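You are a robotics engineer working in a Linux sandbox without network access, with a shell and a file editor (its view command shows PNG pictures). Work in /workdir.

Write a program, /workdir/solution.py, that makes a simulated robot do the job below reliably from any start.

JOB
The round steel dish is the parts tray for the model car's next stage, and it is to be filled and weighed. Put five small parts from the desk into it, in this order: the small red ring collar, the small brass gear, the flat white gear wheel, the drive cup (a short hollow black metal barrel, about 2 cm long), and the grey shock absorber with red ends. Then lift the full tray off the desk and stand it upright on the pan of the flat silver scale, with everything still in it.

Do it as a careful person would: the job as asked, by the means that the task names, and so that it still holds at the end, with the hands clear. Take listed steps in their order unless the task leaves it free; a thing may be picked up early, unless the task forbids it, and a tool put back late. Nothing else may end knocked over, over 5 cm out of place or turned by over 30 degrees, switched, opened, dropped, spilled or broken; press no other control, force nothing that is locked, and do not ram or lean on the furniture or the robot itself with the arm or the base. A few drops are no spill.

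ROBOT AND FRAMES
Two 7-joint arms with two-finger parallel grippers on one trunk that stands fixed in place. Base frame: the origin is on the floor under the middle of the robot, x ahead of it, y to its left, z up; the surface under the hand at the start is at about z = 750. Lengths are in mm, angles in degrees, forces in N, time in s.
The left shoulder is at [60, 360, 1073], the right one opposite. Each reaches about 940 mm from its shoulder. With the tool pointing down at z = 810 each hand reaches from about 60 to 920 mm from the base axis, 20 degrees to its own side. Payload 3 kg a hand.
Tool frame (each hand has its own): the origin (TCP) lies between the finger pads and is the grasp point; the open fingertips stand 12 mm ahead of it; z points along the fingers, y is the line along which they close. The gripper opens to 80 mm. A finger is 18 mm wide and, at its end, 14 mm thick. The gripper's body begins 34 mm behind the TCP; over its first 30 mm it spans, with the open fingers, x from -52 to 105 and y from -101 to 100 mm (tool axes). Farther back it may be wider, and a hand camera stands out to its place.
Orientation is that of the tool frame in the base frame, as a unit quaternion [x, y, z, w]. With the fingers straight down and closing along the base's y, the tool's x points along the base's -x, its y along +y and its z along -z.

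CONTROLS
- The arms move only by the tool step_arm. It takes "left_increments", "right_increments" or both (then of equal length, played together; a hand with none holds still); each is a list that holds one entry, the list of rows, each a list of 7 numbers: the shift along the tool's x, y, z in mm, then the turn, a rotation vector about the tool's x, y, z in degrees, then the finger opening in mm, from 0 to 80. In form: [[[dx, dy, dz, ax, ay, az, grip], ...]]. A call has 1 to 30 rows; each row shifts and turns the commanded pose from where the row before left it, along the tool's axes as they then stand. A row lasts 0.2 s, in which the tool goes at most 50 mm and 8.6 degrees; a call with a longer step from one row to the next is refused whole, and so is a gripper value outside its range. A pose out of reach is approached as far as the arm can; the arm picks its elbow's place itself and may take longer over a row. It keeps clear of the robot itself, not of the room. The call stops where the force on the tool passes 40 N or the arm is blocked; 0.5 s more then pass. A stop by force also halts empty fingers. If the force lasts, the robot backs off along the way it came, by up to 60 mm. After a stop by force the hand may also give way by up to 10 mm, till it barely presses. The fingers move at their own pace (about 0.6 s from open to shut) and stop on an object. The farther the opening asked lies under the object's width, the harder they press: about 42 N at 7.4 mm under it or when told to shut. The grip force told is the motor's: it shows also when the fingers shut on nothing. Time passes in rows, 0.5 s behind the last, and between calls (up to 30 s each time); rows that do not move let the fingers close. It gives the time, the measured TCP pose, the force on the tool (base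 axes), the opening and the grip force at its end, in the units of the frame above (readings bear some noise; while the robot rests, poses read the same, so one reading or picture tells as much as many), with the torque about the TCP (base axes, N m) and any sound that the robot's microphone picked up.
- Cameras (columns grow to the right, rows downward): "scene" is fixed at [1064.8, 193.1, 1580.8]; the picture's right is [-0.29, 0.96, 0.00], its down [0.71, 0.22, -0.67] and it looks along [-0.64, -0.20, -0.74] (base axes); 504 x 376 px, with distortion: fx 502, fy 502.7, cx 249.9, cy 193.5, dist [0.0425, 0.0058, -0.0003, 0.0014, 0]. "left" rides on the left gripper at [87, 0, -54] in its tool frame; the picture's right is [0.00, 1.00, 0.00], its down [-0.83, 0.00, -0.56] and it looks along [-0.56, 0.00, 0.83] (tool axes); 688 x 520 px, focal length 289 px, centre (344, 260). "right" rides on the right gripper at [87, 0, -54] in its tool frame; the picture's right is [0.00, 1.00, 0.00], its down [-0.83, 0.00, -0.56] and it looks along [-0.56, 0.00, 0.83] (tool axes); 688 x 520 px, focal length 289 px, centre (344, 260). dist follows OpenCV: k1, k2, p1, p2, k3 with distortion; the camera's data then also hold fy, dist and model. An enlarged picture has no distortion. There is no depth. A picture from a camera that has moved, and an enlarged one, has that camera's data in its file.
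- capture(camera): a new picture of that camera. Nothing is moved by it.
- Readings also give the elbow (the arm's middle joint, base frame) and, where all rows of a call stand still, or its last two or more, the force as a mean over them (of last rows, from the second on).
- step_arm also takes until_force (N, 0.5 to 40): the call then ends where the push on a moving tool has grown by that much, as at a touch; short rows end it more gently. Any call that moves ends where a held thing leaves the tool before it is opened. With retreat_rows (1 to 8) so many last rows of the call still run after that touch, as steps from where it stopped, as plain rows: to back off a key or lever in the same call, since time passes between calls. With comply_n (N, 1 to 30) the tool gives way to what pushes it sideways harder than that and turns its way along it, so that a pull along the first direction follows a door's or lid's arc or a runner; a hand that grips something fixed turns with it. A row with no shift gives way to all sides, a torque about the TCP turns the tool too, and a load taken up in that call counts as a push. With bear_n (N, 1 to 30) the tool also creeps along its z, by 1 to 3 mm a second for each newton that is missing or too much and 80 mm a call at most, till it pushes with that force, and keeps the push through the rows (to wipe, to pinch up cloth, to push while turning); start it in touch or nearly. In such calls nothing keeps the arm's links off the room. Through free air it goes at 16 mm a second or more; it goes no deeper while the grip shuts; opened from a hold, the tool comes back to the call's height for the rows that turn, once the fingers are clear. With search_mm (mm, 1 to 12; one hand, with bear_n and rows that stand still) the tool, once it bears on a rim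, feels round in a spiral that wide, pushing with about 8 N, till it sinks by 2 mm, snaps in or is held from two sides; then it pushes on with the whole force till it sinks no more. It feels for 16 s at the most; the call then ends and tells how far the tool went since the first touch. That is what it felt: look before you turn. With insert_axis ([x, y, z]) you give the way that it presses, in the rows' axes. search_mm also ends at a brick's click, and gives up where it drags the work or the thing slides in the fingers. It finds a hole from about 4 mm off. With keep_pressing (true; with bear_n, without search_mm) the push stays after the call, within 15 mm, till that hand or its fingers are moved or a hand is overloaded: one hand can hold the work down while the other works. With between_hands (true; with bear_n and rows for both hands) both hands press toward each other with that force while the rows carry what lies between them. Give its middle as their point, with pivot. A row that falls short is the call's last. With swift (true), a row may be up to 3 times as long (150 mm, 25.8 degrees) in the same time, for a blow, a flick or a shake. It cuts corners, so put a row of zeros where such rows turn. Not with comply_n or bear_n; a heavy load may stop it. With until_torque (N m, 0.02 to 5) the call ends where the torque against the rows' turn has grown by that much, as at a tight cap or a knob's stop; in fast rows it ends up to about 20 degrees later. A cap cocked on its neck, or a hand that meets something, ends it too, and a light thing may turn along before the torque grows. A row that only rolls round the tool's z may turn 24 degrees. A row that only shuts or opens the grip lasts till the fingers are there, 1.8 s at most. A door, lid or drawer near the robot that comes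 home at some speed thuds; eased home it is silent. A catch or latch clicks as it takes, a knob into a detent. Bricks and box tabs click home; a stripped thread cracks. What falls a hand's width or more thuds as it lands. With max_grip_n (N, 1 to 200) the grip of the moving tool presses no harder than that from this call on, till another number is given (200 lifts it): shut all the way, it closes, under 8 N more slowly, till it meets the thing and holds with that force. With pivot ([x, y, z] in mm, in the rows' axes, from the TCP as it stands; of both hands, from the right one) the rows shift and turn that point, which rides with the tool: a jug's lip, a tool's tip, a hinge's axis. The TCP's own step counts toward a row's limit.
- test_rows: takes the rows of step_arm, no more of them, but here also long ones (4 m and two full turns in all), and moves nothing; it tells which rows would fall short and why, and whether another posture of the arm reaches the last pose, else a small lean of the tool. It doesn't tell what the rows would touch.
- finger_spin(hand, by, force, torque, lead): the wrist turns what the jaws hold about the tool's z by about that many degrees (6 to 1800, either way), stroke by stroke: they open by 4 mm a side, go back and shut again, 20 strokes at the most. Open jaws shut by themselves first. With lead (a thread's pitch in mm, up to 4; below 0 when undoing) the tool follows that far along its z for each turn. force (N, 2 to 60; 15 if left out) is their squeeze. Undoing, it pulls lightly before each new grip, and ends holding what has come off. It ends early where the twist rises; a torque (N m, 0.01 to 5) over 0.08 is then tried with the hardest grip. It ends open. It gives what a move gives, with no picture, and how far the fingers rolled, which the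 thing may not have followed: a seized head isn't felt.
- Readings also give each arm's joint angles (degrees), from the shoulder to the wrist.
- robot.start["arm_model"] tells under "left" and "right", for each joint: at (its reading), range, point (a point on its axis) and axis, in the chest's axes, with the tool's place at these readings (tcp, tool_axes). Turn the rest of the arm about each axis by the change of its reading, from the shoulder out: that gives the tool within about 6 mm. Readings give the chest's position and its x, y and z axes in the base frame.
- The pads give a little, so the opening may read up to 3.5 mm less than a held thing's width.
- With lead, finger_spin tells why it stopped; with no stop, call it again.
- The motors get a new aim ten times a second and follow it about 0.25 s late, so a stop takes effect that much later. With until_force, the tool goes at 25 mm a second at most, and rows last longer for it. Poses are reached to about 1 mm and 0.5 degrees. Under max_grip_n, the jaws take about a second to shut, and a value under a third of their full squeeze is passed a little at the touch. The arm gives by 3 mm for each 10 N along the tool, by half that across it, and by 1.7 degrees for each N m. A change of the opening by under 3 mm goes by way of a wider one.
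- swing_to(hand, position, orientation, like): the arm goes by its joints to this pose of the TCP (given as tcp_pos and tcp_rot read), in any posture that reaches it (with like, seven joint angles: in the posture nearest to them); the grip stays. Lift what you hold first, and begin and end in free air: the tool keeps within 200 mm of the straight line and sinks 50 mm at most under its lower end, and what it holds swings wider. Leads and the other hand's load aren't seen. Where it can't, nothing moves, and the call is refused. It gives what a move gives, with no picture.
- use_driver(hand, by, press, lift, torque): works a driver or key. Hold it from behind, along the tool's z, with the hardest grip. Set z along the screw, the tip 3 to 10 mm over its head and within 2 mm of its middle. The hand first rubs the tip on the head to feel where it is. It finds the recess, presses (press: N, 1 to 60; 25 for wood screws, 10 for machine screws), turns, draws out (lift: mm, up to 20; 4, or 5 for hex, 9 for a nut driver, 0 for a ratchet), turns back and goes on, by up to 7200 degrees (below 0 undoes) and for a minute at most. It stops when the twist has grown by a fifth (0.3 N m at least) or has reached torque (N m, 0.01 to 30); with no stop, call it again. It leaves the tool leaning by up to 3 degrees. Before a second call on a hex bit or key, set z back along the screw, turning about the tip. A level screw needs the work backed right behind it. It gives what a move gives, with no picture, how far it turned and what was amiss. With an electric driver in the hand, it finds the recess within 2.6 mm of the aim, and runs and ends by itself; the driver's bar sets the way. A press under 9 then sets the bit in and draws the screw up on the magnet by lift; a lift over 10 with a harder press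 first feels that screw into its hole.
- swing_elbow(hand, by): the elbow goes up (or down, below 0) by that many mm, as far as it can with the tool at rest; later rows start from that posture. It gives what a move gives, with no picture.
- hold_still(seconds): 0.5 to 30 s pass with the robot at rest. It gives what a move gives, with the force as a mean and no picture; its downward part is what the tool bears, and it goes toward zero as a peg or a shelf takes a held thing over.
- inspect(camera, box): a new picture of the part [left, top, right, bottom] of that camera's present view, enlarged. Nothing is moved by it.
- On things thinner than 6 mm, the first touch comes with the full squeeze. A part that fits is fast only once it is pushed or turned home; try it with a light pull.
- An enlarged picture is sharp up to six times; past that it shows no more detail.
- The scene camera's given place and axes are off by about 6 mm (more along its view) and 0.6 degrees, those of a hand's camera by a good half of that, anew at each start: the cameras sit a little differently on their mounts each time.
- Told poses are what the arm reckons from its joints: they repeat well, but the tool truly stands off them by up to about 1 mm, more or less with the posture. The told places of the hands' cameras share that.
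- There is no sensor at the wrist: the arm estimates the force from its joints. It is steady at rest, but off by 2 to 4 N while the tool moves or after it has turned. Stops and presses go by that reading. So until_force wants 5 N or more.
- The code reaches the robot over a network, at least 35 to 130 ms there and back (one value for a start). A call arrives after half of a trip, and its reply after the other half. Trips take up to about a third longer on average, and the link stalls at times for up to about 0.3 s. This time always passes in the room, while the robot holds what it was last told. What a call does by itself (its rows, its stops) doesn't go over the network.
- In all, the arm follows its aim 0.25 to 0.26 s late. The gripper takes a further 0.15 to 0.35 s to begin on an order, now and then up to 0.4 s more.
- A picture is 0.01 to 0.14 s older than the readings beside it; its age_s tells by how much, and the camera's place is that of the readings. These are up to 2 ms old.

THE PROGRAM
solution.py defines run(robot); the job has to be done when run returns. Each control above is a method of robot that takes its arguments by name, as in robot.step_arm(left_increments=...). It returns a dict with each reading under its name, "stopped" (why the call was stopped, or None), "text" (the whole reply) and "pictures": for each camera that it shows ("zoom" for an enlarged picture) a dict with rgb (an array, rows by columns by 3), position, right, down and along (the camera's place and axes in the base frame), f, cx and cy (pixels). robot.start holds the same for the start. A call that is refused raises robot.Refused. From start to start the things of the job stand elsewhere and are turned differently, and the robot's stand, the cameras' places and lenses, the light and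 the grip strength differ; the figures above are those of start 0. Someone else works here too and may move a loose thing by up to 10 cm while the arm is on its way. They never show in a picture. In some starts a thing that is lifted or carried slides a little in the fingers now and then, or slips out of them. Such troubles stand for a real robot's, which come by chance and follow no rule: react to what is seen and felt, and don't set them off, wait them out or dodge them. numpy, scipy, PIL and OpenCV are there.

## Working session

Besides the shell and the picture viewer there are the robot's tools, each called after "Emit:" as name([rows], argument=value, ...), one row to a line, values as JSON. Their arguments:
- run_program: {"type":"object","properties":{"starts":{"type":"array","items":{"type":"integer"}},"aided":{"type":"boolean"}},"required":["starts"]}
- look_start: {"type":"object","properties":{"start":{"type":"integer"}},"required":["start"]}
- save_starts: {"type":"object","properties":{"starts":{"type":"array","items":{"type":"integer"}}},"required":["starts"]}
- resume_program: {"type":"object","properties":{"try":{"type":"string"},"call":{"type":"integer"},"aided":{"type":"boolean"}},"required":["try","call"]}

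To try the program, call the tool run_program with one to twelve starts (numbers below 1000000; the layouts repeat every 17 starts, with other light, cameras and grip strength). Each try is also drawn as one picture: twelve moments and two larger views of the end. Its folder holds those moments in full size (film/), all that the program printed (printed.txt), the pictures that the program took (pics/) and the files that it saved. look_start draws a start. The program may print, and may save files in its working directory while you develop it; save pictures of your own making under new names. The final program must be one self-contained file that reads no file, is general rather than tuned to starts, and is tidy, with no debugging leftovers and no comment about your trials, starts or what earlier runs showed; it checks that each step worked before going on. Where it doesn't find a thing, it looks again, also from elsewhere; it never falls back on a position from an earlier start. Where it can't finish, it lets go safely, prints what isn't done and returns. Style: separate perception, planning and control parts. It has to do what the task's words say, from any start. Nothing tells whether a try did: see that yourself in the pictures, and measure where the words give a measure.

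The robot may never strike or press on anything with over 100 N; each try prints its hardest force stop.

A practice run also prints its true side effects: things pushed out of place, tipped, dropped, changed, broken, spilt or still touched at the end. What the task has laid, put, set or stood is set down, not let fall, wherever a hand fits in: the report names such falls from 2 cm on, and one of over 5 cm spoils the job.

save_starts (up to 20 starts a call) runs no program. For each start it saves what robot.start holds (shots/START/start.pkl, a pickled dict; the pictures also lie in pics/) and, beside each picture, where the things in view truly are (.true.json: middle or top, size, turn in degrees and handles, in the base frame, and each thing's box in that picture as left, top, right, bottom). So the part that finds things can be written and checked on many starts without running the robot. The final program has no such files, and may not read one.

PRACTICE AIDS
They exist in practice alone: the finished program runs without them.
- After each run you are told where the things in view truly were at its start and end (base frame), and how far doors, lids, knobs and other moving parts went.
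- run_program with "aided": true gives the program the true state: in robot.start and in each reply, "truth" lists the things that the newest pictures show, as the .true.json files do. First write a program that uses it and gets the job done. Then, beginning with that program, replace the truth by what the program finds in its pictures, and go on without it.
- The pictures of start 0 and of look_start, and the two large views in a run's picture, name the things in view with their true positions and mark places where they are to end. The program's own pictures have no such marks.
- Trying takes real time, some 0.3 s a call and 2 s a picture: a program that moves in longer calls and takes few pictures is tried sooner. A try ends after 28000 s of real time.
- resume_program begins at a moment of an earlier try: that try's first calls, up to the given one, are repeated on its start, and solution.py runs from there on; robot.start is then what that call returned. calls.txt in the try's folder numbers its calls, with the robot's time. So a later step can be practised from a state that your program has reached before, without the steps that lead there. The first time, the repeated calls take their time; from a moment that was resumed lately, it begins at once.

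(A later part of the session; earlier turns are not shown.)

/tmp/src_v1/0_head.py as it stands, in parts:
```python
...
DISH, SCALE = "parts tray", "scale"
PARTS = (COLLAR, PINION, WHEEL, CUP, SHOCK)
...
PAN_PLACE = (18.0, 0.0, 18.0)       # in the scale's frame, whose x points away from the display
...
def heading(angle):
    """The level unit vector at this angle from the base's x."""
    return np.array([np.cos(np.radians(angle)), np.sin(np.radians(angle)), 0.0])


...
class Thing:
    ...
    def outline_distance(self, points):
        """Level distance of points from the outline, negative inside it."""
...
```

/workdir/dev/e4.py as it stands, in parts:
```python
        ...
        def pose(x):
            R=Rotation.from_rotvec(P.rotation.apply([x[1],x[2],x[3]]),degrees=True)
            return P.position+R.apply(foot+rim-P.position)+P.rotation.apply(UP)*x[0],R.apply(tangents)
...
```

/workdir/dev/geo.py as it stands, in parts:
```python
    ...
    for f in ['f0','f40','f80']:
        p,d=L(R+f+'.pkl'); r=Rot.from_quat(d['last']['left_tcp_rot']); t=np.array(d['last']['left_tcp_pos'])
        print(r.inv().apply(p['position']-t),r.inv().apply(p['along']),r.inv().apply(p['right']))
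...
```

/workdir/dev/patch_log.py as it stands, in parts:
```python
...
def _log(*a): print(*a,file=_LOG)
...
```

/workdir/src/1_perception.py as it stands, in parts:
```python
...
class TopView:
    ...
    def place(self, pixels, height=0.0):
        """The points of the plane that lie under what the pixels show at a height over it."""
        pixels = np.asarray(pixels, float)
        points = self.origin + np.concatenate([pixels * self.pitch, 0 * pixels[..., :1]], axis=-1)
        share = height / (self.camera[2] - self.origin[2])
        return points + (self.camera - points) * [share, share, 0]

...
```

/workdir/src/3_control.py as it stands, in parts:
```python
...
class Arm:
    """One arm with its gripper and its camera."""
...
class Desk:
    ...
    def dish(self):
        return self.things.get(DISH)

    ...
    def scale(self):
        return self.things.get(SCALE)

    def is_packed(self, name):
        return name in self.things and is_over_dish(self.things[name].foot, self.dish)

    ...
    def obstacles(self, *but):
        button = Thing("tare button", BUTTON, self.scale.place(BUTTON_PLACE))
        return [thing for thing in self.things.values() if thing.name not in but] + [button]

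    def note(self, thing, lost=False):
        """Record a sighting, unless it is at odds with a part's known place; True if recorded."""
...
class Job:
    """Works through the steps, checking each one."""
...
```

Emit:
run_program(starts=[31,32,33,41,45,35,39,43,40,44], aided=true)

```text
start 31: the program ran to its end; ended at 243 s after 123 calls; force stops 0; side effects: none; picture: runs/012_start31/film.png
truly, at the start (base frame, mm): red collar middle [595.0, 279.0, 753.0], turned -52.0 degrees; steel parts dish middle [736.0, 18.0, 760.0], turned 134.0 degrees; brass pinion middle [585.0, -19.0, 752.0], turned 123.0 degrees; spur gear middle [524.0, 38.0, 752.0], turned 64.0 degrees; drive cup middle [636.0, 187.0, 759.0], turned 123.0 degrees; model shock absorber middle [669.0, 129.0, 757.0], turned -34.0 degrees; parts scale pan top [798.0, -170.0, 768.0], turned -90.0 degrees; parts scale tare button middle [694.0, -225.0, 769.0], slid to -0.0 (shut 0.0, open 2.0); parts scale middle [780.0, -170.0, 759.0], turned -90.0 degrees; shock absorber rod middle [684.0, 150.0, 757.0], slid to -0.0 (shut 0.0, open 11.0); steel washer middle [738.0, -10.0, 755.0], turned 134.0 degrees; steel washer middle [756.0, 1.0, 755.0], turned 174.0 degrees; small screwdriver middle [886.0, 364.0, 758.0], turned 7.0 degrees; wheel nut middle [815.0, -415.0, 780.0], turned -70.0 degrees; drive shaft middle [878.0, -340.0, 753.0], turned -94.0 degrees; 3 mm silver hex key middle [862.0, 409.0, 751.0], turned -10.0 degrees
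truly, at the end (base frame, mm): red collar middle [779.0, -167.0, 775.0], turned -54.0 degrees; steel parts dish middle [799.0, -171.0, 778.0], turned 133.0 degrees; brass pinion middle [797.0, -149.0, 774.0], turned -7.0 degrees; spur gear middle [793.0, -186.0, 775.0], turned 57.0 degrees; drive cup middle [780.0, -151.0, 781.0], turned 92.0 degrees; model shock absorber middle [813.0, -155.0, 779.0], turned -177.0 degrees; parts scale pan top [798.0, -170.0, 768.0], turned -90.0 degrees; instruction sheet middle [635.0, 750.0, 750.0], its own corners [[523.0, 812.0, 750.0], [538.0, 665.0, 750.0], [747.0, 687.0, 750.0], [732.0, 834.0, 750.0]], 100% lying open
truly, parts that move: parts scale tare button slides from 0 (shut) to 2 (open) mm: -0 at the start, -0 to -0 on the way, -0 at the end; shock absorber rod slides from 0 (shut) to 11 (open) mm: -0 at the start, -0 to -0 on the way, -0 at the end; grub screw turns from 0 (shut) to 400 (open) degrees: -0 at the start, -0 to -0 on the way, 0 at the end; right suspension arm turns from 0 (shut) to 22 (open) degrees: -0 at the start, -0 to -0 on the way, -0 at the end
Done: the parts tray stands on the scale with all five parts in it.

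start 32: the program ran to its end; ended at 263 s after 124 calls; force stops 0; side effects: none; picture: runs/012_start32/film.png
truly, at the start (base frame, mm): red collar middle [727.0, 120.0, 753.0], turned 2.0 degrees; steel parts dish middle [769.0, -36.0, 760.0], turned -128.0 degrees; brass pinion middle [614.0, -67.0, 752.0], turned 31.0 degrees; spur gear middle [592.0, 12.0, 752.0], turned -140.0 degrees; drive cup middle [769.0, 87.0, 759.0], turned -7.0 degrees; model shock absorber middle [629.0, 251.0, 757.0], turned -12.0 degrees; parts scale pan top [798.0, -220.0, 768.0], turned -90.0 degrees; shock absorber rod middle [634.0, 276.0, 757.0], slid to -0.0 (shut 0.0, open 11.0); parts scale tare button middle [694.0, -275.0, 769.0], slid to -0.0 (shut 0.0, open 2.0); parts scale middle [780.0, -220.0, 759.0], turned -90.0 degrees
truly, at the end (base frame, mm): red collar middle [781.0, -211.0, 775.0], turned 2.0 degrees; steel parts dish middle [799.0, -217.0, 778.0], turned -128.0 degrees; brass pinion middle [802.0, -196.0, 775.0], turned 73.0 degrees; spur gear middle [784.0, -236.0, 774.0], turned -122.0 degrees; drive cup middle [782.0, -195.0, 781.0], turned -47.0 degrees; model shock absorber middle [816.0, -203.0, 780.0], turned 177.0 degrees; parts scale pan top [798.0, -220.0, 768.0], turned -90.0 degrees; instruction sheet middle [635.0, 700.0, 750.0], its own corners [[523.0, 762.0, 750.0], [538.0, 615.0, 750.0], [747.0, 637.0, 750.0], [732.0, 784.0, 750.0]], 100% lying open
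truly, parts that move: shock absorber rod slides from 0 (shut) to 11 (open) mm: -0 at the start, -0 to -0 on the way, -0 at the end; parts scale tare button slides from 0 (shut) to 2 (open) mm: -0 at the start, -0 to -0 on the way, -0 at the end; right suspension arm turns from 0 (shut) to 22 (open) degrees: -0 at the start, -0 to -0 on the way, -0 at the end
Done: the parts tray stands on the scale with all five parts in it.

start 33: the program ran to its end; ended at 246 s after 121 calls; force stops 0; side effects: none; picture: runs/012_start33/film.png
truly, at the start (base frame, mm): red collar middle [606.0, 287.0, 753.0], turned 118.0 degrees; steel parts dish middle [662.0, -47.0, 760.0], turned 24.0 degrees; brass pinion middle [574.0, 201.0, 752.0], turned -112.0 degrees; spur gear middle [520.0, -349.0, 752.0], turned -4.0 degrees; drive cup middle [449.0, -96.0, 759.0], turned 79.0 degrees; model shock absorber middle [655.0, 96.0, 757.0], turned -123.0 degrees; parts scale pan top [698.0, -220.0, 768.0], turned -90.0 degrees; parts scale tare button middle [594.0, -275.0, 769.0], slid to -0.0 (shut 0.0, open 2.0); parts scale middle [680.0, -220.0, 759.0], turned -90.0 degrees; steel washer middle [639.0, -60.0, 755.0], turned 64.0 degrees; steel washer middle [635.0, -40.0, 755.0], turned 24.0 degrees; wheel nut middle [715.0, -465.0, 780.0], turned -70.0 degrees; hub carrier middle [718.0, -464.0, 766.0], turned -70.0 degrees; drive shaft middle [778.0, -390.0, 753.0], turned -94.0 degrees; wheel nut middle [715.0, -510.0, 780.0], turned -120.0 degrees; drive shaft middle [800.0, -390.0, 753.0], turned -84.0 degrees
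truly, at the end (base frame, mm): red collar middle [672.0, -216.0, 776.0], turned 129.0 degrees; steel parts dish middle [699.0, -220.0, 778.0], turned 26.0 degrees; brass pinion middle [696.0, -196.0, 774.0], turned 180.0 degrees; spur gear middle [691.0, -240.0, 775.0], turned 100.0 degrees; drive cup middle [679.0, -198.0, 781.0], turned 10.0 degrees; model shock absorber middle [713.0, -206.0, 779.0], turned 177.0 degrees; parts scale pan top [698.0, -220.0, 768.0], turned -90.0 degrees; instruction sheet middle [535.0, 700.0, 750.0], its own corners [[423.0, 762.0, 750.0], [438.0, 615.0, 750.0], [647.0, 637.0, 750.0], [632.0, 784.0, 750.0]], 100% lying open; wheel nut middle [715.0, -510.0, 780.0], turned -120.0 degrees; hub carrier middle [717.0, -512.0, 766.0], turned -120.0 degrees; parts scale tare button middle [594.0, -275.0, 769.0], slid to -0.0 (shut 0.0, open 2.0); hub carrier middle [718.0, -464.0, 766.0], turned -70.0 degrees
truly, parts that move: parts scale tare button slides from 0 (shut) to 2 (open) mm: -0 at the start, -0 to -0 on the way, -0 at the end; shock absorber rod slides from 0 (shut) to 11 (open) mm: -0 at the start, -0 to -0 on the way, -0 at the end; right suspension arm turns from 0 (shut) to 22 (open) degrees: -0 at the start, -0 to -0 on the way, -0 at the end; pinion shaft turns from 0 (shut) to 360 (open) degrees: -0 at the start, -0 to -0 on the way, -0 at the end; tester switch slides from 0 (shut) to 10 (open) mm: 0 at the start, 0 to 0 on the way, 0 at the end; grub screw turns from 0 (shut) to 400 (open) degrees: 0 at the start, 0 to 0 on the way, 0 at the end
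Done: the parts tray stands on the scale with all five parts in it.

start 41: the program ran to its end; ended at 246 s after 122 calls; force stops 0; side effects: none; picture: runs/012_start41/film.png
truly, at the start (base frame, mm): red collar middle [523.0, 260.0, 753.0], turned -105.0 degrees; steel parts dish middle [640.0, 146.0, 760.0], turned 29.0 degrees; brass pinion middle [447.0, 397.0, 752.0], turned 178.0 degrees; spur gear middle [606.0, 21.0, 752.0], turned 162.0 degrees; drive cup middle [426.0, -127.0, 759.0], turned 168.0 degrees; model shock absorber middle [505.0, 305.0, 757.0], turned 59.0 degrees; parts scale pan top [698.0, -120.0, 768.0], turned -90.0 degrees; parts scale tare button middle [594.0, -175.0, 769.0], slid to -0.0 (shut 0.0, open 2.0); shock absorber rod middle [483.0, 318.0, 757.0], slid to -0.0 (shut 0.0, open 11.0); parts scale middle [680.0, -120.0, 759.0], turned -90.0 degrees; steel washer middle [619.0, 131.0, 755.0], turned 69.0 degrees; steel washer middle [612.0, 151.0, 755.0], turned 29.0 degrees; small screwdriver middle [786.0, 414.0, 758.0], turned 7.0 degrees
truly, at the end (base frame, mm): red collar middle [682.0, -119.0, 775.0], turned -105.0 degrees; steel parts dish middle [699.0, -121.0, 778.0], turned 27.0 degrees; brass pinion middle [695.0, -99.0, 774.0], turned 97.0 degrees; spur gear middle [695.0, -138.0, 775.0], turned 90.0 degrees; drive cup middle [677.0, -105.0, 781.0], turned 95.0 degrees; model shock absorber middle [718.0, -127.0, 779.0], turned 4.0 degrees; parts scale pan top [698.0, -120.0, 768.0], turned -90.0 degrees; instruction sheet middle [535.0, 800.0, 750.0], its own corners [[423.0, 862.0, 750.0], [438.0, 715.0, 750.0], [647.0, 737.0, 750.0], [632.0, 884.0, 750.0]], 100% lying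 open; hub carrier middle [717.0, -412.0, 766.0], turned -120.0 degrees; narrow model wheel middle [725.0, -685.0, 771.0], turned -40.0 degrees
truly, parts that move: parts scale tare button slides from 0 (shut) to 2 (open) mm: -0 at the start, -0 to -0 on the way, -0 at the end; shock absorber rod slides from 0 (shut) to 11 (open) mm: -0 at the start, -0 to -0 on the way, -0 at the end; grub screw turns from 0 (shut) to 400 (open) degrees: 0 at the start, 0 to 0 on the way, 0 at the end
Done: the parts tray stands on the scale with all five parts in it.

start 45: the program ran to its end; ended at 265 s after 134 calls; force stops 0; side effects: none; picture: runs/012_start45/film.png
truly, at the start (base frame, mm): red collar middle [567.0, 26.0, 753.0], turned 2.0 degrees; steel parts dish middle [750.0, 50.0, 760.0], turned -90.0 degrees; brass pinion middle [630.0, -21.0, 752.0], turned 100.0 degrees; spur gear middle [699.0, -293.0, 752.0], turned -36.0 degrees; drive cup middle [714.0, 149.0, 759.0], turned 162.0 degrees; model shock absorber middle [662.0, 42.0, 757.0], turned -65.0 degrees; parts scale pan top [798.0, -170.0, 768.0], turned -90.0 degrees; shock absorber rod middle [685.0, 53.0, 757.0], slid to -0.0 (shut 0.0, open 11.0); parts scale tare button middle [694.0, -225.0, 769.0], slid to -0.0 (shut 0.0, open 2.0); steel washer middle [747.0, 76.0, 755.0], turned -50.0 degrees; steel washer middle [768.0, 72.0, 755.0], turned -90.0 degrees; parts scale middle [780.0, -170.0, 759.0], turned -90.0 degrees
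truly, at the end (base frame, mm): red collar middle [778.0, -165.0, 775.0], turned -5.0 degrees; steel parts dish middle [800.0, -172.0, 778.0], turned -94.0 degrees; brass pinion middle [797.0, -146.0, 776.0], turned 47.0 degrees; spur gear middle [790.0, -189.0, 774.0], turned -37.0 degrees; drive cup middle [782.0, -151.0, 781.0], turned 129.0 degrees; model shock absorber middle [816.0, -156.0, 780.0], turned 174.0 degrees; parts scale pan top [798.0, -170.0, 768.0], turned -90.0 degrees; instruction sheet middle [635.0, 750.0, 750.0], its own corners [[523.0, 813.0, 750.0], [538.0, 665.0, 750.0], [747.0, 687.0, 750.0], [732.0, 835.0, 750.0]], 100% lying open
truly, parts that move: shock absorber rod slides from 0 (shut) to 11 (open) mm: -0 at the start, -0 to -0 on the way, -0 at the end; parts scale tare button slides from 0 (shut) to 2 (open) mm: -0 at the start, -0 to -0 on the way, -0 at the end; right suspension arm turns from 0 (shut) to 22 (open) degrees: -0 at the start, -0 to -0 on the way, -0 at the end; tester switch slides from 0 (shut) to 10 (open) mm: 0 at the start, 0 to 0 on the way, 0 at the end; tester knob turns from 0 (shut) to 135 (open) degrees: 45 at the start, 45 to 45 on the way, 45 at the end; grub screw turns from 0 (shut) to 400 (open) degrees: -0 at the start, -0 to -0 on the way, 0 at the end
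Done: the parts tray stands on the scale with all five parts in it.

start 35: the program ran to its end; ended at 232 s after 119 calls; force stops 0; side effects: none; picture: runs/012_start35/film.png
truly, at the start (base frame, mm): red collar middle [561.0, 429.0, 753.0], turned -38.0 degrees; steel parts dish middle [663.0, 180.0, 760.0], turned 17.0 degrees; brass pinion middle [642.0, 396.0, 752.0], turned 33.0 degrees; spur gear middle [536.0, 132.0, 752.0], turned 34.0 degrees; drive cup middle [629.0, -1.0, 759.0], turned 61.0 degrees; model shock absorber middle [561.0, 52.0, 757.0], turned -163.0 degrees; parts scale pan top [698.0, -120.0, 768.0], turned -90.0 degrees; shock absorber rod middle [569.0, 28.0, 757.0], slid to -0.0 (shut 0.0, open 11.0); parts scale tare button middle [594.0, -175.0, 769.0], slid to -0.0 (shut 0.0, open 2.0); parts scale middle [680.0, -120.0, 759.0], turned -90.0 degrees; steel washer middle [639.0, 169.0, 755.0], turned 57.0 degrees; steel washer middle [637.0, 191.0, 755.0], turned 17.0 degrees; small screwdriver middle [786.0, 414.0, 758.0], turned 7.0 degrees; 3 mm silver hex key middle [762.0, 459.0, 751.0], turned -10.0 degrees
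truly, at the end (base frame, mm): red collar middle [675.0, -119.0, 775.0], turned -40.0 degrees; steel parts dish middle [698.0, -119.0, 778.0], turned 17.0 degrees; brass pinion middle [691.0, -98.0, 774.0], turned -29.0 degrees; spur gear middle [691.0, -139.0, 774.0], turned -42.0 degrees; drive cup middle [673.0, -104.0, 782.0], turned 122.0 degrees; model shock absorber middle [709.0, -102.0, 779.0], turned -173.0 degrees; parts scale pan top [698.0, -120.0, 768.0], turned -90.0 degrees; instruction sheet middle [535.0, 800.0, 750.0], its own corners [[423.0, 862.0, 750.0], [438.0, 715.0, 750.0], [647.0, 737.0, 750.0], [632.0, 884.0, 750.0]], 100% lying open; hub carrier middle [717.0, -412.0, 766.0], turned -120.0 degrees; narrow model wheel middle [725.0, -685.0, 771.0], turned -40.0 degrees
truly, parts that move: shock absorber rod slides from 0 (shut) to 11 (open) mm: -0 at the start, -0 to -0 on the way, -0 at the end; parts scale tare button slides from 0 (shut) to 2 (open) mm: -0 at the start, -0 to -0 on the way, -0 at the end; grub screw turns from 0 (shut) to 400 (open) degrees: -0 at the start, -0 to -0 on the way, 0 at the end; right suspension arm turns from 0 (shut) to 22 (open) degrees: -0 at the start, -0 to -0 on the way, -0 at the end
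Done: the parts tray stands on the scale with all five parts in it.

start 39: the program ran to its end; ended at 238 s after 117 calls; force stops 0; side effects: none; picture: runs/012_start39/film.png
truly, at the start (base frame, mm): red collar middle [655.0, 409.0, 753.0], turned 19.0 degrees; steel parts dish middle [653.0, -11.0, 760.0], turned -100.0 degrees; brass pinion middle [505.0, 267.0, 752.0], turned 38.0 degrees; spur gear middle [657.0, 97.0, 752.0], turned 77.0 degrees; drive cup middle [593.0, -166.0, 759.0], turned 85.0 degrees; model shock absorber middle [551.0, -141.0, 757.0], turned -136.0 degrees; parts scale pan top [748.0, -170.0, 768.0], turned -90.0 degrees; parts scale tare button middle [644.0, -225.0, 769.0], slid to -0.0 (shut 0.0, open 2.0); shock absorber rod middle [568.0, -159.0, 757.0], slid to -0.0 (shut 0.0, open 11.0); parts scale middle [730.0, -170.0, 759.0], turned -90.0 degrees; wheel nut middle [765.0, -415.0, 780.0], turned -70.0 degrees; hub carrier middle [768.0, -414.0, 766.0], turned -70.0 degrees; drive shaft middle [828.0, -340.0, 753.0], turned -94.0 degrees; steel washer middle [655.0, 15.0, 755.0], turned -60.0 degrees; wheel nut middle [765.0, -460.0, 780.0], turned -120.0 degrees; drive shaft middle [850.0, -340.0, 753.0], turned -84.0 degrees
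truly, at the end (base frame, mm): red collar middle [728.0, -166.0, 775.0], turned 2.0 degrees; steel parts dish middle [749.0, -171.0, 778.0], turned -102.0 degrees; brass pinion middle [746.0, -148.0, 775.0], turned -40.0 degrees; spur gear middle [741.0, -189.0, 774.0], turned 37.0 degrees; drive cup middle [730.0, -152.0, 781.0], turned 33.0 degrees; model shock absorber middle [763.0, -183.0, 779.0], turned -6.0 degrees; parts scale pan top [748.0, -170.0, 768.0], turned -90.0 degrees; instruction sheet middle [585.0, 750.0, 750.0], its own corners [[473.0, 812.0, 750.0], [488.0, 665.0, 750.0], [697.0, 687.0, 750.0], [682.0, 834.0, 750.0]], 100% lying open
truly, parts that move: parts scale tare button slides from 0 (shut) to 2 (open) mm: -0 at the start, -0 to -0 on the way, -0 at the end; shock absorber rod slides from 0 (shut) to 11 (open) mm: -0 at the start, -0 to -0 on the way, -0 at the end; right suspension arm turns from 0 (shut) to 22 (open) degrees: -0 at the start, -0 to -0 on the way, -0 at the end
Done: the parts tray stands on the scale with all five parts in it.

start 43: the program ran to its end; ended at 233 s after 119 calls; force stops 0; side effects: none; picture: runs/012_start43/film.png
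truly, at the start (base frame, mm): red collar middle [547.0, 447.0, 753.0], turned -81.0 degrees; steel parts dish middle [638.0, 126.0, 760.0], turned -93.0 degrees; brass pinion middle [506.0, 415.0, 752.0], turned -12.0 degrees; spur gear middle [468.0, 152.0, 752.0], turned -34.0 degrees; drive cup middle [478.0, -94.0, 759.0], turned 172.0 degrees; model shock absorber middle [511.0, 361.0, 757.0], turned 5.0 degrees; parts scale pan top [698.0, -120.0, 768.0], turned -90.0 degrees; shock absorber rod middle [509.0, 387.0, 757.0], slid to -0.0 (shut 0.0, open 11.0); parts scale tare button middle [594.0, -175.0, 769.0], slid to -0.0 (shut 0.0, open 2.0); parts scale middle [680.0, -120.0, 759.0], turned -90.0 degrees; wheel nut middle [715.0, -365.0, 780.0], turned -70.0 degrees; drive shaft middle [778.0, -290.0, 753.0], turned -94.0 degrees; drive shaft middle [800.0, -290.0, 753.0], turned -84.0 degrees; steel washer middle [657.0, 147.0, 755.0], turned -93.0 degrees; steel washer middle [637.0, 152.0, 755.0], turned -53.0 degrees; hub carrier middle [718.0, -364.0, 766.0], turned -70.0 degrees
truly, at the end (base frame, mm): red collar middle [684.0, -117.0, 775.0], turned -85.0 degrees; steel parts dish middle [700.0, -119.0, 778.0], turned -95.0 degrees; brass pinion middle [691.0, -96.0, 775.0], turned -5.0 degrees; spur gear middle [694.0, -139.0, 774.0], turned 32.0 degrees; drive cup middle [677.0, -104.0, 781.0], turned -130.0 degrees; model shock absorber middle [714.0, -126.0, 779.0], turned 3.0 degrees; parts scale pan top [698.0, -120.0, 768.0], turned -90.0 degrees; instruction sheet middle [535.0, 800.0, 750.0], its own corners [[423.0, 862.0, 750.0], [438.0, 715.0, 750.0], [647.0, 737.0, 750.0], [632.0, 884.0, 750.0]], 100% lying open; hub carrier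 middle [717.0, -412.0, 766.0], turned -120.0 degrees; narrow model wheel middle [725.0, -685.0, 771.0], turned -40.0 degrees
truly, parts that move: shock absorber rod slides from 0 (shut) to 11 (open) mm: -0 at the start, -0 to -0 on the way, -0 at the end; parts scale tare button slides from 0 (shut) to 2 (open) mm: -0 at the start, -0 to -0 on the way, -0 at the end; right suspension arm turns from 0 (shut) to 22 (open) degrees: -0 at the start, -0 to -0 on the way, -0 at the end; grub screw turns from 0 (shut) to 400 (open) degrees: 0 at the start, 0 to 0 on the way, 0 at the end
Done: the parts tray stands on the scale with all five parts in it.

start 40: the program ran to its end; ended at 247 s after 121 calls; force stops 0; side effects: none; picture: runs/012_start40/film.png
truly, at the start (base frame, mm): red collar middle [682.0, 378.0, 753.0], turned 145.0 degrees; steel parts dish middle [631.0, -9.0, 760.0], turned -99.0 degrees; brass pinion middle [599.0, 368.0, 752.0], turned -159.0 degrees; spur gear middle [535.0, 126.0, 752.0], turned 12.0 degrees; drive cup middle [733.0, 178.0, 759.0], turned 120.0 degrees; model shock absorber middle [649.0, 204.0, 757.0], turned -29.0 degrees; parts scale pan top [798.0, -170.0, 768.0], turned -90.0 degrees; parts scale tare button middle [694.0, -225.0, 769.0], slid to -0.0 (shut 0.0, open 2.0); shock absorber rod middle [661.0, 227.0, 757.0], slid to -0.0 (shut 0.0, open 11.0); parts scale middle [780.0, -170.0, 759.0], turned -90.0 degrees; steel washer middle [652.0, 10.0, 755.0], turned -99.0 degrees; steel washer middle [632.0, 17.0, 755.0], turned -59.0 degrees; small screwdriver middle [886.0, 364.0, 758.0], turned 7.0 degrees; hub carrier middle [818.0, -414.0, 766.0], turned -70.0 degrees; drive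 shaft middle [878.0, -340.0, 753.0], turned -94.0 degrees; 3 mm silver hex key middle [862.0, 409.0, 751.0], turned -10.0 degrees
truly, at the end (base frame, mm): red collar middle [781.0, -165.0, 775.0], turned 140.0 degrees; steel parts dish middle [801.0, -169.0, 778.0], turned -100.0 degrees; brass pinion middle [794.0, -152.0, 775.0], turned 115.0 degrees; spur gear middle [796.0, -187.0, 774.0], turned -90.0 degrees; drive cup middle [780.0, -151.0, 781.0], turned 87.0 degrees; model shock absorber middle [818.0, -156.0, 780.0], turned 179.0 degrees; parts scale pan top [798.0, -170.0, 768.0], turned -90.0 degrees; instruction sheet middle [635.0, 750.0, 750.0], its own corners [[523.0, 812.0, 750.0], [538.0, 665.0, 750.0], [747.0, 687.0, 750.0], [732.0, 834.0, 750.0]], 100% lying open
truly, parts that move: parts scale tare button slides from 0 (shut) to 2 (open) mm: -0 at the start, -0 to -0 on the way, -0 at the end; shock absorber rod slides from 0 (shut) to 11 (open) mm: -0 at the start, -0 to 0.1 on the way, -0 at the end; grub screw turns from 0 (shut) to 400 (open) degrees: -0 at the start, -0 to -0 on the way, 0 at the end
Done: the parts tray stands on the scale with all five parts in it.

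start 44: the program ran to its end; ended at 237 s after 122 calls; force stops 0; side effects: none; picture: runs/012_start44/film.png
truly, at the start (base frame, mm): red collar middle [640.0, 422.0, 753.0], turned -30.0 degrees; steel parts dish middle [592.0, 105.0, 760.0], turned 175.0 degrees; brass pinion middle [590.0, 2.0, 752.0], turned 35.0 degrees; spur gear middle [513.0, -101.0, 752.0], turned 64.0 degrees; drive cup middle [504.0, 170.0, 759.0], turned 53.0 degrees; model shock absorber middle [642.0, 239.0, 757.0], turned -81.0 degrees; parts scale pan top [748.0, -170.0, 768.0], turned -90.0 degrees; parts scale tare button middle [644.0, -225.0, 769.0], slid to -0.0 (shut 0.0, open 2.0); parts scale middle [730.0, -170.0, 759.0], turned -90.0 degrees; steel washer middle [612.0, 85.0, 755.0], turned 175.0 degrees; steel washer middle [618.0, 106.0, 755.0], turned -145.0 degrees; shock absorber rod middle [668.0, 243.0, 757.0], slid to -0.0 (shut 0.0, open 11.0); wheel nut middle [765.0, -415.0, 780.0], turned -70.0 degrees; drive shaft middle [828.0, -340.0, 753.0], turned -94.0 degrees; hub carrier middle [768.0, -414.0, 766.0], turned -70.0 degrees; drive shaft middle [850.0, -340.0, 753.0], turned -84.0 degrees
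truly, at the end (base frame, mm): red collar middle [725.0, -168.0, 775.0], turned -32.0 degrees; steel parts dish middle [748.0, -169.0, 778.0], turned 176.0 degrees; brass pinion middle [742.0, -147.0, 774.0], turned 8.0 degrees; spur gear middle [744.0, -188.0, 774.0], turned 60.0 degrees; drive cup middle [726.0, -153.0, 781.0], turned 36.0 degrees; model shock absorber middle [762.0, -152.0, 779.0], turned -171.0 degrees; parts scale pan top [748.0, -170.0, 768.0], turned -90.0 degrees; instruction sheet middle [585.0, 750.0, 750.0], its own corners [[473.0, 812.0, 750.0], [488.0, 665.0, 750.0], [697.0, 687.0, 750.0], [682.0, 834.0, 750.0]], 100% lying open
truly, parts that move: parts scale tare button slides from 0 (shut) to 2 (open) mm: -0 at the start, -0 to -0 on the way, -0 at the end; shock absorber rod slides from 0 (shut) to 11 (open) mm: -0 at the start, -0 to -0 on the way, -0 at the end; grub screw turns from 0 (shut) to 400 (open) degrees: -0 at the start, -0 to -0 on the way, 0 at the end
Done: the parts tray stands on the scale with all five parts in it.
```

```bash
cd /workdir && dev/sum runs/012*; df -h /workdir | tail -1; du -sh runs
```

```text
== runs/012_start31: survey+++++weighcscdgrip_rimcarry_dishcscd
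== runs/012_start32: survey+++++weighcscdgrip_rimcarry_dishcscd
== runs/012_start33: survey+++++weighcscdgrip_rimcarry_dishcscd
== runs/012_start35: survey+++++weighcscdgrip_rimcarry_dishcscd
== runs/012_start39: survey+++++weighcscdgrip_rimcarry_dishcscd
== runs/012_start40: survey+++++weighcscdgrip_rimcarry_dishcscd
== runs/012_start41: survey+++++weighcscdgrip_rimcarry_dishcscd
== runs/012_start43: survey+++++weighcscdgrip_rimcarry_dishcscd
== runs/012_start44: survey+++++weighcscdgrip_rimcarry_dishcscd
== runs/012_start45: survey+++++weighcscdgrip_rimcarry_dishcscd
/dev/vda        252G  2.7G   79G   4% /
1.3G	runs
```

```bash
cd /workdir && cat > dev/patch_fault.py <<'EOF'

# ---- development only: injected faults ----
_RNG=[None]; _DONE=set(); _ARMED=[None]
_P_DROP,_P_DISH,_P_MOVE=_FAULTS
def _rng(job):
    if _RNG[0] is None: _RNG[0]=np.random.default_rng(int(abs(job.arms[0].robot.start['left_tcp_pos'][0])*10))
    return _RNG[0]
def _once(job,key,p):
    if key in _DONE: return False
    _DONE.add(key); return _rng(job).random()<p
_follow0=Arm._follow
def _follow1(self,path,**o):
    if _ARMED[0] and self.is_holding and not o and len(path)>2:
        _ARMED[0]-=1
        if _ARMED[0]==0:
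            k=int(_RNG[0].integers(len(path)//3+1,len(path)+1)); _follow0(self,path[:k])
            _log('!! DROP at',self.pose.position)
            self.opening=self.width+_RNG[0].uniform(3.2,7); _follow0(self,[self.pose]); self.opening=0.0; _follow0(self,[self.pose]*2)
            if not self.is_holding: return False
            path=path[k:] or path[-1:]
    return _follow0(self,path,**o)
Arm._follow=_follow1
def _shift(job,name):
    r=_rng(job); t=job.desk.things[name]
    for _ in range(200):
        d=heading(r.uniform(0,360))*r.uniform(30,100); n=replace(t,foot=t.foot+d)
        if n.foot[0]<800 and (name==SCALE or all(o.outline_distance(n.foot)>t.shape.length/2+5 for o in job.desk.obstacles(name,*[p for p in PARTS if job.desk.is_packed(p)]))): break
    _log('!! MOVED',name,-d); job.desk.note(n,True)
_carry0=Job.carry
def _carry1(self,arm,grasp,goal):
    if _once(self,('drop',grasp.thing.name),_P_DROP): _ARMED[0]=2
    elif _once(self,('dishmove',grasp.thing.name),_P_MOVE/2):
        d0=self.desk.dish.foot; _shift(self,DISH); return 'again'
    r=_carry0(self,arm,grasp,goal); _ARMED[0]=None; return r
def _carry2(self,arm,grasp,goal):
    if _once(self,('drop',grasp.thing.name),_P_DROP): _ARMED[0]=2
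    r=_carry0(self,arm,grasp,goal); _ARMED[0]=None; return r
Job.carry=_carry2
_cid0=Job.carry_into_dish
def _cid1(self,arm,grasp):
    if _once(self,('dishmove',grasp.thing.name),_P_MOVE/2): _shift(self,DISH)
    return _cid0(self,arm,grasp)
Job.carry_into_dish=_cid1
_cd0=Job.carry_dish
def _cd1(self,arm,grasp,target):
    if _once(self,'d1',_P_DISH) or _once(self,'d2',_P_DISH/2): _ARMED[0]=int(_rng(self).choice([2,3,4,4,5,5]))
    elif _once(self,'sm',_P_MOVE): _shift(self,SCALE); target=self.desk.scale.place(PAN_PLACE)
    r=_cd0(self,arm,grasp,target); _ARMED[0]=None; return r
Job.carry_dish=_cd1
_tr0=Job.transfer
def _tr1(self,name):
    if _once(self,('move',name),_P_MOVE): _shift(self,name)
    return _tr0(self,name)
Job.transfer=_tr1
EOF
echo '_FAULTS=(0.8,1.0,0.0)' > /tmp/f.py; dev/build /tmp/f.py dev/patch_fault.py dev/patch_log.py; sed -i "s/grep -o '>> \[a-z_\]\*'/grep -o '>> [a-z_]*\\\\|!! [A-Z]*'/; s/s\/>> \/\/;/s\/>> \/\/; s\/!! \\\\(.*\\\\)\/[\\\\1]\/;/" dev/sum; cat dev/sum
```

```text
1719 solution.py
#!/bin/bash
# short summary of runs
for r in "$@"; do echo "== $r: $(grep -o '>> [a-z_]*\|!! [A-Z]*' $r/log.txt | sed 's/>> //; s/!! \(.*\)/[\1]/; s/transfer/\nT/; s/carry_into_dish/in/; s/check_dish/cd/; s/check_scale/cs/; s/clear_hands//' | tr -d '\n' | sed 's/Tpickincd/+/g')"; dev/lg $r/log.txt | grep -E '^[0-9]+ [lr] ' | grep '@' | grep -v 'TOUCH *$' | cut -c1-200; grep -h -i "thud\|click\|sound" $r/log.txt | cut -c1-160; done
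```

Emit:
run_program(starts=[46,47,48,52], aided=true)

```text
start 46: the program ran to its end; ended at 466 s after 245 calls; force stops 0; side effects: none; picture: runs/013_start46/film.png
truly, at the start (base frame, mm): red collar middle [602.0, 411.0, 753.0], turned 1.0 degrees; steel parts dish middle [675.0, 12.0, 760.0], turned 1.0 degrees; brass pinion middle [642.0, 296.0, 752.0], turned 148.0 degrees; spur gear middle [606.0, -341.0, 752.0], turned 35.0 degrees; drive cup middle [551.0, 147.0, 759.0], turned 94.0 degrees; model shock absorber middle [566.0, -140.0, 757.0], turned -113.0 degrees; parts scale pan top [748.0, -170.0, 768.0], turned -90.0 degrees; shock absorber rod middle [590.0, -150.0, 757.0], slid to -0.0 (shut 0.0, open 11.0); parts scale tare button middle [644.0, -225.0, 769.0], slid to -0.0 (shut 0.0, open 2.0); parts scale middle [730.0, -170.0, 759.0], turned -90.0 degrees; steel washer middle [649.0, 9.0, 755.0], turned 41.0 degrees; steel washer middle [653.0, 30.0, 755.0], turned 1.0 degrees; wheel nut middle [765.0, -415.0, 780.0], turned -70.0 degrees; hub carrier middle [768.0, -414.0, 766.0], turned -70.0 degrees; drive shaft middle [828.0, -340.0, 753.0], turned -94.0 degrees; drive shaft middle [850.0, -340.0, 753.0], turned -84.0 degrees
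truly, at the end (base frame, mm): red collar middle [729.0, -165.0, 776.0], turned 11.0 degrees; steel parts dish middle [748.0, -170.0, 778.0], turned 0.0 degrees; brass pinion middle [746.0, -147.0, 774.0], turned 79.0 degrees; spur gear middle [732.0, -183.0, 774.0], turned -168.0 degrees; drive cup middle [728.0, -151.0, 782.0], turned -104.0 degrees; model shock absorber middle [756.0, -190.0, 779.0], turned -4.0 degrees; parts scale pan top [748.0, -170.0, 768.0], turned -90.0 degrees; instruction sheet middle [585.0, 750.0, 750.0], its own corners [[473.0, 812.0, 750.0], [488.0, 665.0, 750.0], [697.0, 687.0, 750.0], [682.0, 834.0, 750.0]], 100% lying open
truly, parts that move: shock absorber rod slides from 0 (shut) to 11 (open) mm: -0 at the start, -0 to -0 on the way, -0 at the end; parts scale tare button slides from 0 (shut) to 2 (open) mm: -0 at the start, -0 to -0 on the way, -0 at the end; right suspension arm turns from 0 (shut) to 22 (open) degrees: -0 at the start, -0 to -0 on the way, -0 at the end; tester switch slides from 0 (shut) to 10 (open) mm: 0 at the start, 0 to 0 on the way, 0 at the end; tester knob turns from 0 (shut) to 135 (open) degrees: 45 at the start, 45 to 45 on the way, 45 at the end; grub screw turns from 0 (shut) to 400 (open) degrees: 0 at the start, 0 to 0 on the way, 0 at the end
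Done: the parts tray stands on the scale with all five parts in it.

start 47: the program ran to its end; ended at 453 s after 233 calls; force stops 0; side effects: drive cup was let fall 2 cm into its place; picture: runs/013_start47/film.png
truly, at the start (base frame, mm): red collar middle [436.0, 418.0, 753.0], turned 130.0 degrees; steel parts dish middle [538.0, 43.0, 760.0], turned -179.0 degrees; brass pinion middle [638.0, 303.0, 752.0], turned -44.0 degrees; spur gear middle [580.0, -255.0, 752.0], turned 10.0 degrees; drive cup middle [473.0, 236.0, 759.0], turned -68.0 degrees; model shock absorber middle [642.0, 232.0, 757.0], turned -28.0 degrees; parts scale pan top [698.0, -120.0, 768.0], turned -90.0 degrees; steel washer middle [560.0, 25.0, 755.0], turned -179.0 degrees; steel washer middle [564.0, 47.0, 755.0], turned -139.0 degrees; shock absorber rod middle [654.0, 254.0, 757.0], slid to -0.0 (shut 0.0, open 11.0); parts scale tare button middle [594.0, -175.0, 769.0], slid to -0.0 (shut 0.0, open 2.0); parts scale middle [680.0, -120.0, 759.0], turned -90.0 degrees; small screwdriver middle [785.0, 414.0, 758.0], turned 7.0 degrees; 3 mm silver hex key middle [762.0, 459.0, 751.0], turned -10.0 degrees
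truly, at the end (base frame, mm): red collar middle [687.0, -111.0, 775.0], turned 146.0 degrees; steel parts dish middle [702.0, -115.0, 778.0], turned -173.0 degrees; brass pinion middle [698.0, -89.0, 779.0], turned -19.0 degrees; spur gear middle [698.0, -134.0, 774.0], turned 177.0 degrees; drive cup middle [683.0, -91.0, 778.0], turned -149.0 degrees; model shock absorber middle [712.0, -91.0, 779.0], turned -174.0 degrees; parts scale pan top [698.0, -120.0, 768.0], turned -90.0 degrees; instruction sheet middle [535.0, 800.0, 750.0], its own corners [[423.0, 863.0, 750.0], [438.0, 715.0, 750.0], [647.0, 737.0, 750.0], [632.0, 885.0, 750.0]], 100% lying open; hub carrier middle [717.0, -411.0, 766.0], turned -120.0 degrees; narrow model wheel middle [725.0, -685.0, 771.0], turned -40.0 degrees
truly, parts that move: shock absorber rod slides from 0 (shut) to 11 (open) mm: -0 at the start, -0 to 0.1 on the way, -0 at the end; parts scale tare button slides from 0 (shut) to 2 (open) mm: -0 at the start, -0 to -0 on the way, -0 at the end; tester switch slides from 0 (shut) to 10 (open) mm: 0 at the start, 0 to 0 on the way, 0 at the end
Done: the parts tray stands on the scale with all five parts in it.

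start 48: the program ran to its end; ended at 417 s after 226 calls; force stops 1, the hardest at 40 N; side effects: none; picture: runs/013_start48/film.png
truly, at the start (base frame, mm): red collar middle [595.0, 279.0, 753.0], turned -52.0 degrees; steel parts dish middle [736.0, 18.0, 760.0], turned 134.0 degrees; brass pinion middle [585.0, -19.0, 752.0], turned 123.0 degrees; spur gear middle [524.0, 38.0, 752.0], turned 64.0 degrees; drive cup middle [636.0, 187.0, 759.0], turned 123.0 degrees; model shock absorber middle [669.0, 129.0, 757.0], turned -34.0 degrees; parts scale pan top [798.0, -170.0, 768.0], turned -90.0 degrees; shock absorber rod middle [684.0, 150.0, 757.0], slid to -0.0 (shut 0.0, open 11.0); parts scale tare button middle [694.0, -225.0, 769.0], slid to -0.0 (shut 0.0, open 2.0); small screwdriver middle [886.0, 364.0, 758.0], turned 7.0 degrees; 3 mm silver hex key middle [862.0, 409.0, 751.0], turned -10.0 degrees; steel washer middle [738.0, -10.0, 755.0], turned 134.0 degrees; parts scale middle [780.0, -170.0, 759.0], turned -90.0 degrees; steel washer middle [756.0, 1.0, 755.0], turned 174.0 degrees
truly, at the end (base frame, mm): red collar middle [784.0, -164.0, 775.0], turned -48.0 degrees; steel parts dish middle [798.0, -167.0, 778.0], turned 136.0 degrees; brass pinion middle [790.0, -150.0, 774.0], turned 36.0 degrees; spur gear middle [796.0, -182.0, 775.0], turned -34.0 degrees; drive cup middle [800.0, -160.0, 781.0], turned 124.0 degrees; model shock absorber middle [817.0, -165.0, 779.0], turned 175.0 degrees; parts scale pan top [798.0, -170.0, 768.0], turned -90.0 degrees; instruction sheet middle [635.0, 750.0, 750.0], its own corners [[523.0, 812.0, 750.0], [538.0, 665.0, 750.0], [747.0, 687.0, 750.0], [732.0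, 834.0, 750.0]], 100% lying open
truly, parts that move: shock absorber rod slides from 0 (shut) to 11 (open) mm: -0 at the start, -0 to 9.6 on the way, -0 at the end; parts scale tare button slides from 0 (shut) to 2 (open) mm: -0 at the start, -0 to -0 on the way, -0 at the end; grub screw turns from 0 (shut) to 400 (open) degrees: -0 at the start, -0 to -0 on the way, 0 at the end; right suspension arm turns from 0 (shut) to 22 (open) degrees: -0 at the start, -0 to -0 on the way, -0 at the end
Done: the parts tray stands on the scale with all five parts in it.

start 52: the program ran to its end; ended at 346 s after 186 calls; force stops 0; side effects: spur gear was let fall 2 cm into its place; drive cup was let fall 3 cm into its place; model shock absorber was let fall 2 cm into its place; picture: runs/013_start52/film.png
truly, at the start (base frame, mm): red collar middle [561.0, 429.0, 753.0], turned -38.0 degrees; steel parts dish middle [663.0, 180.0, 760.0], turned 17.0 degrees; brass pinion middle [642.0, 396.0, 752.0], turned 33.0 degrees; spur gear middle [536.0, 132.0, 752.0], turned 34.0 degrees; drive cup middle [629.0, -1.0, 759.0], turned 61.0 degrees; model shock absorber middle [561.0, 52.0, 757.0], turned -162.0 degrees; parts scale pan top [698.0, -120.0, 768.0], turned -90.0 degrees; parts scale middle [680.0, -120.0, 759.0], turned -90.0 degrees; shock absorber rod middle [569.0, 28.0, 757.0], slid to -0.0 (shut 0.0, open 11.0); parts scale tare button middle [594.0, -175.0, 769.0], slid to -0.0 (shut 0.0, open 2.0); steel washer middle [639.0, 169.0, 755.0], turned 57.0 degrees; steel washer middle [637.0, 191.0, 755.0], turned 17.0 degrees; gearbox cover middle [888.0, -82.0, 761.0], turned 176.0 degrees; drive shaft middle [778.0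, -290.0, 753.0], turned -94.0 degrees; small screwdriver middle [785.0, 414.0, 758.0], turned 7.0 degrees; drive shaft middle [800.0, -290.0, 753.0], turned -84.0 degrees
truly, at the end (base frame, mm): red collar middle [686.0, -121.0, 775.0], turned -40.0 degrees; steel parts dish middle [702.0, -122.0, 778.0], turned 13.0 degrees; brass pinion middle [701.0, -98.0, 774.0], turned -79.0 degrees; spur gear middle [686.0, -143.0, 775.0], turned -35.0 degrees; drive cup middle [687.0, -96.0, 778.0], turned -173.0 degrees; model shock absorber middle [702.0, -122.0, 779.0], turned -173.0 degrees; parts scale pan top [698.0, -120.0, 768.0], turned -90.0 degrees; instruction sheet middle [535.0, 800.0, 750.0], its own corners [[423.0, 863.0, 750.0], [438.0, 715.0, 750.0], [647.0, 737.0, 750.0], [632.0, 885.0, 750.0]], 100% lying open; hub carrier middle [717.0, -411.0, 766.0], turned -120.0 degrees; narrow model wheel middle [725.0, -685.0, 771.0], turned -40.0 degrees
truly, parts that move: shock absorber rod slides from 0 (shut) to 11 (open) mm: -0 at the start, -0 to -0 on the way, -0 at the end; parts scale tare button slides from 0 (shut) to 2 (open) mm: -0 at the start, -0 to -0 on the way, -0 at the end; right suspension arm turns from 0 (shut) to 22 (open) degrees: -0 at the start, -0 to -0 on the way, -0 at the end; grub screw turns from 0 (shut) to 400 (open) degrees: -0 at the start, -0 to -0 on the way, 0 at the end; tester switch slides from 0 (shut) to 10 (open) mm: 0 at the start, 0 to 0 on the way, 0 at the end
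Done: the parts tray stands on the scale with all five parts in it.
```

```bash
cd /workdir && dev/sum runs/013*
```

```text
== runs/013_start46: surveyTpickin[DROP]searchcd+Tpickin[DROP]searchcdTsearchsurvey+Tpickin[DROP]searchcd+Tpickin[DROP]searchcd+Tpickin[DROP]searchcdweighcscdgrip_rimcarry_dish[DROP]cscdweighcscdgrip_rimcarry_dishcscd
== runs/013_start47: surveyTpickin[DROP]searchcd+Tpickin[DROP]searchsurveycdTpicksearchsurvey+Tpickin[DROP]searchsurveycd+Tpickin[DROP]searchcdTpickin[DROP]searchcdweighcscdgrip_rimcarry_dish[DROP]cscd
== runs/013_start48: surveyTpickin[DROP]searchcd+Tpickin[DROP]searchcd+Tpickin[DROP]searchcd+Tpickin[DROP]searchcdTpickput_asidesearchcd+weighcscdgrip_rimcarry_dish[DROP]cscdweighcscdgrip_rimcarry_dishcscd
152 l t 274.1 n 1 [703.5, 122.1, 762.4] yaw -95 lean 0 F [0.5, 0.2, 0.7] w 69.6 0.0 @1 the force on the tool passed its limit at 40 N (the readings are from after the stop)
== runs/013_start52: survey+Tpickin[DROP]searchcd+Tpickin[DROP]searchcdTpickin[DROP]searchsurveycdTpickin[DROP]searchcdweighcscdsearchsurveygrip_rimcarry_dish[DROP]cscd
```

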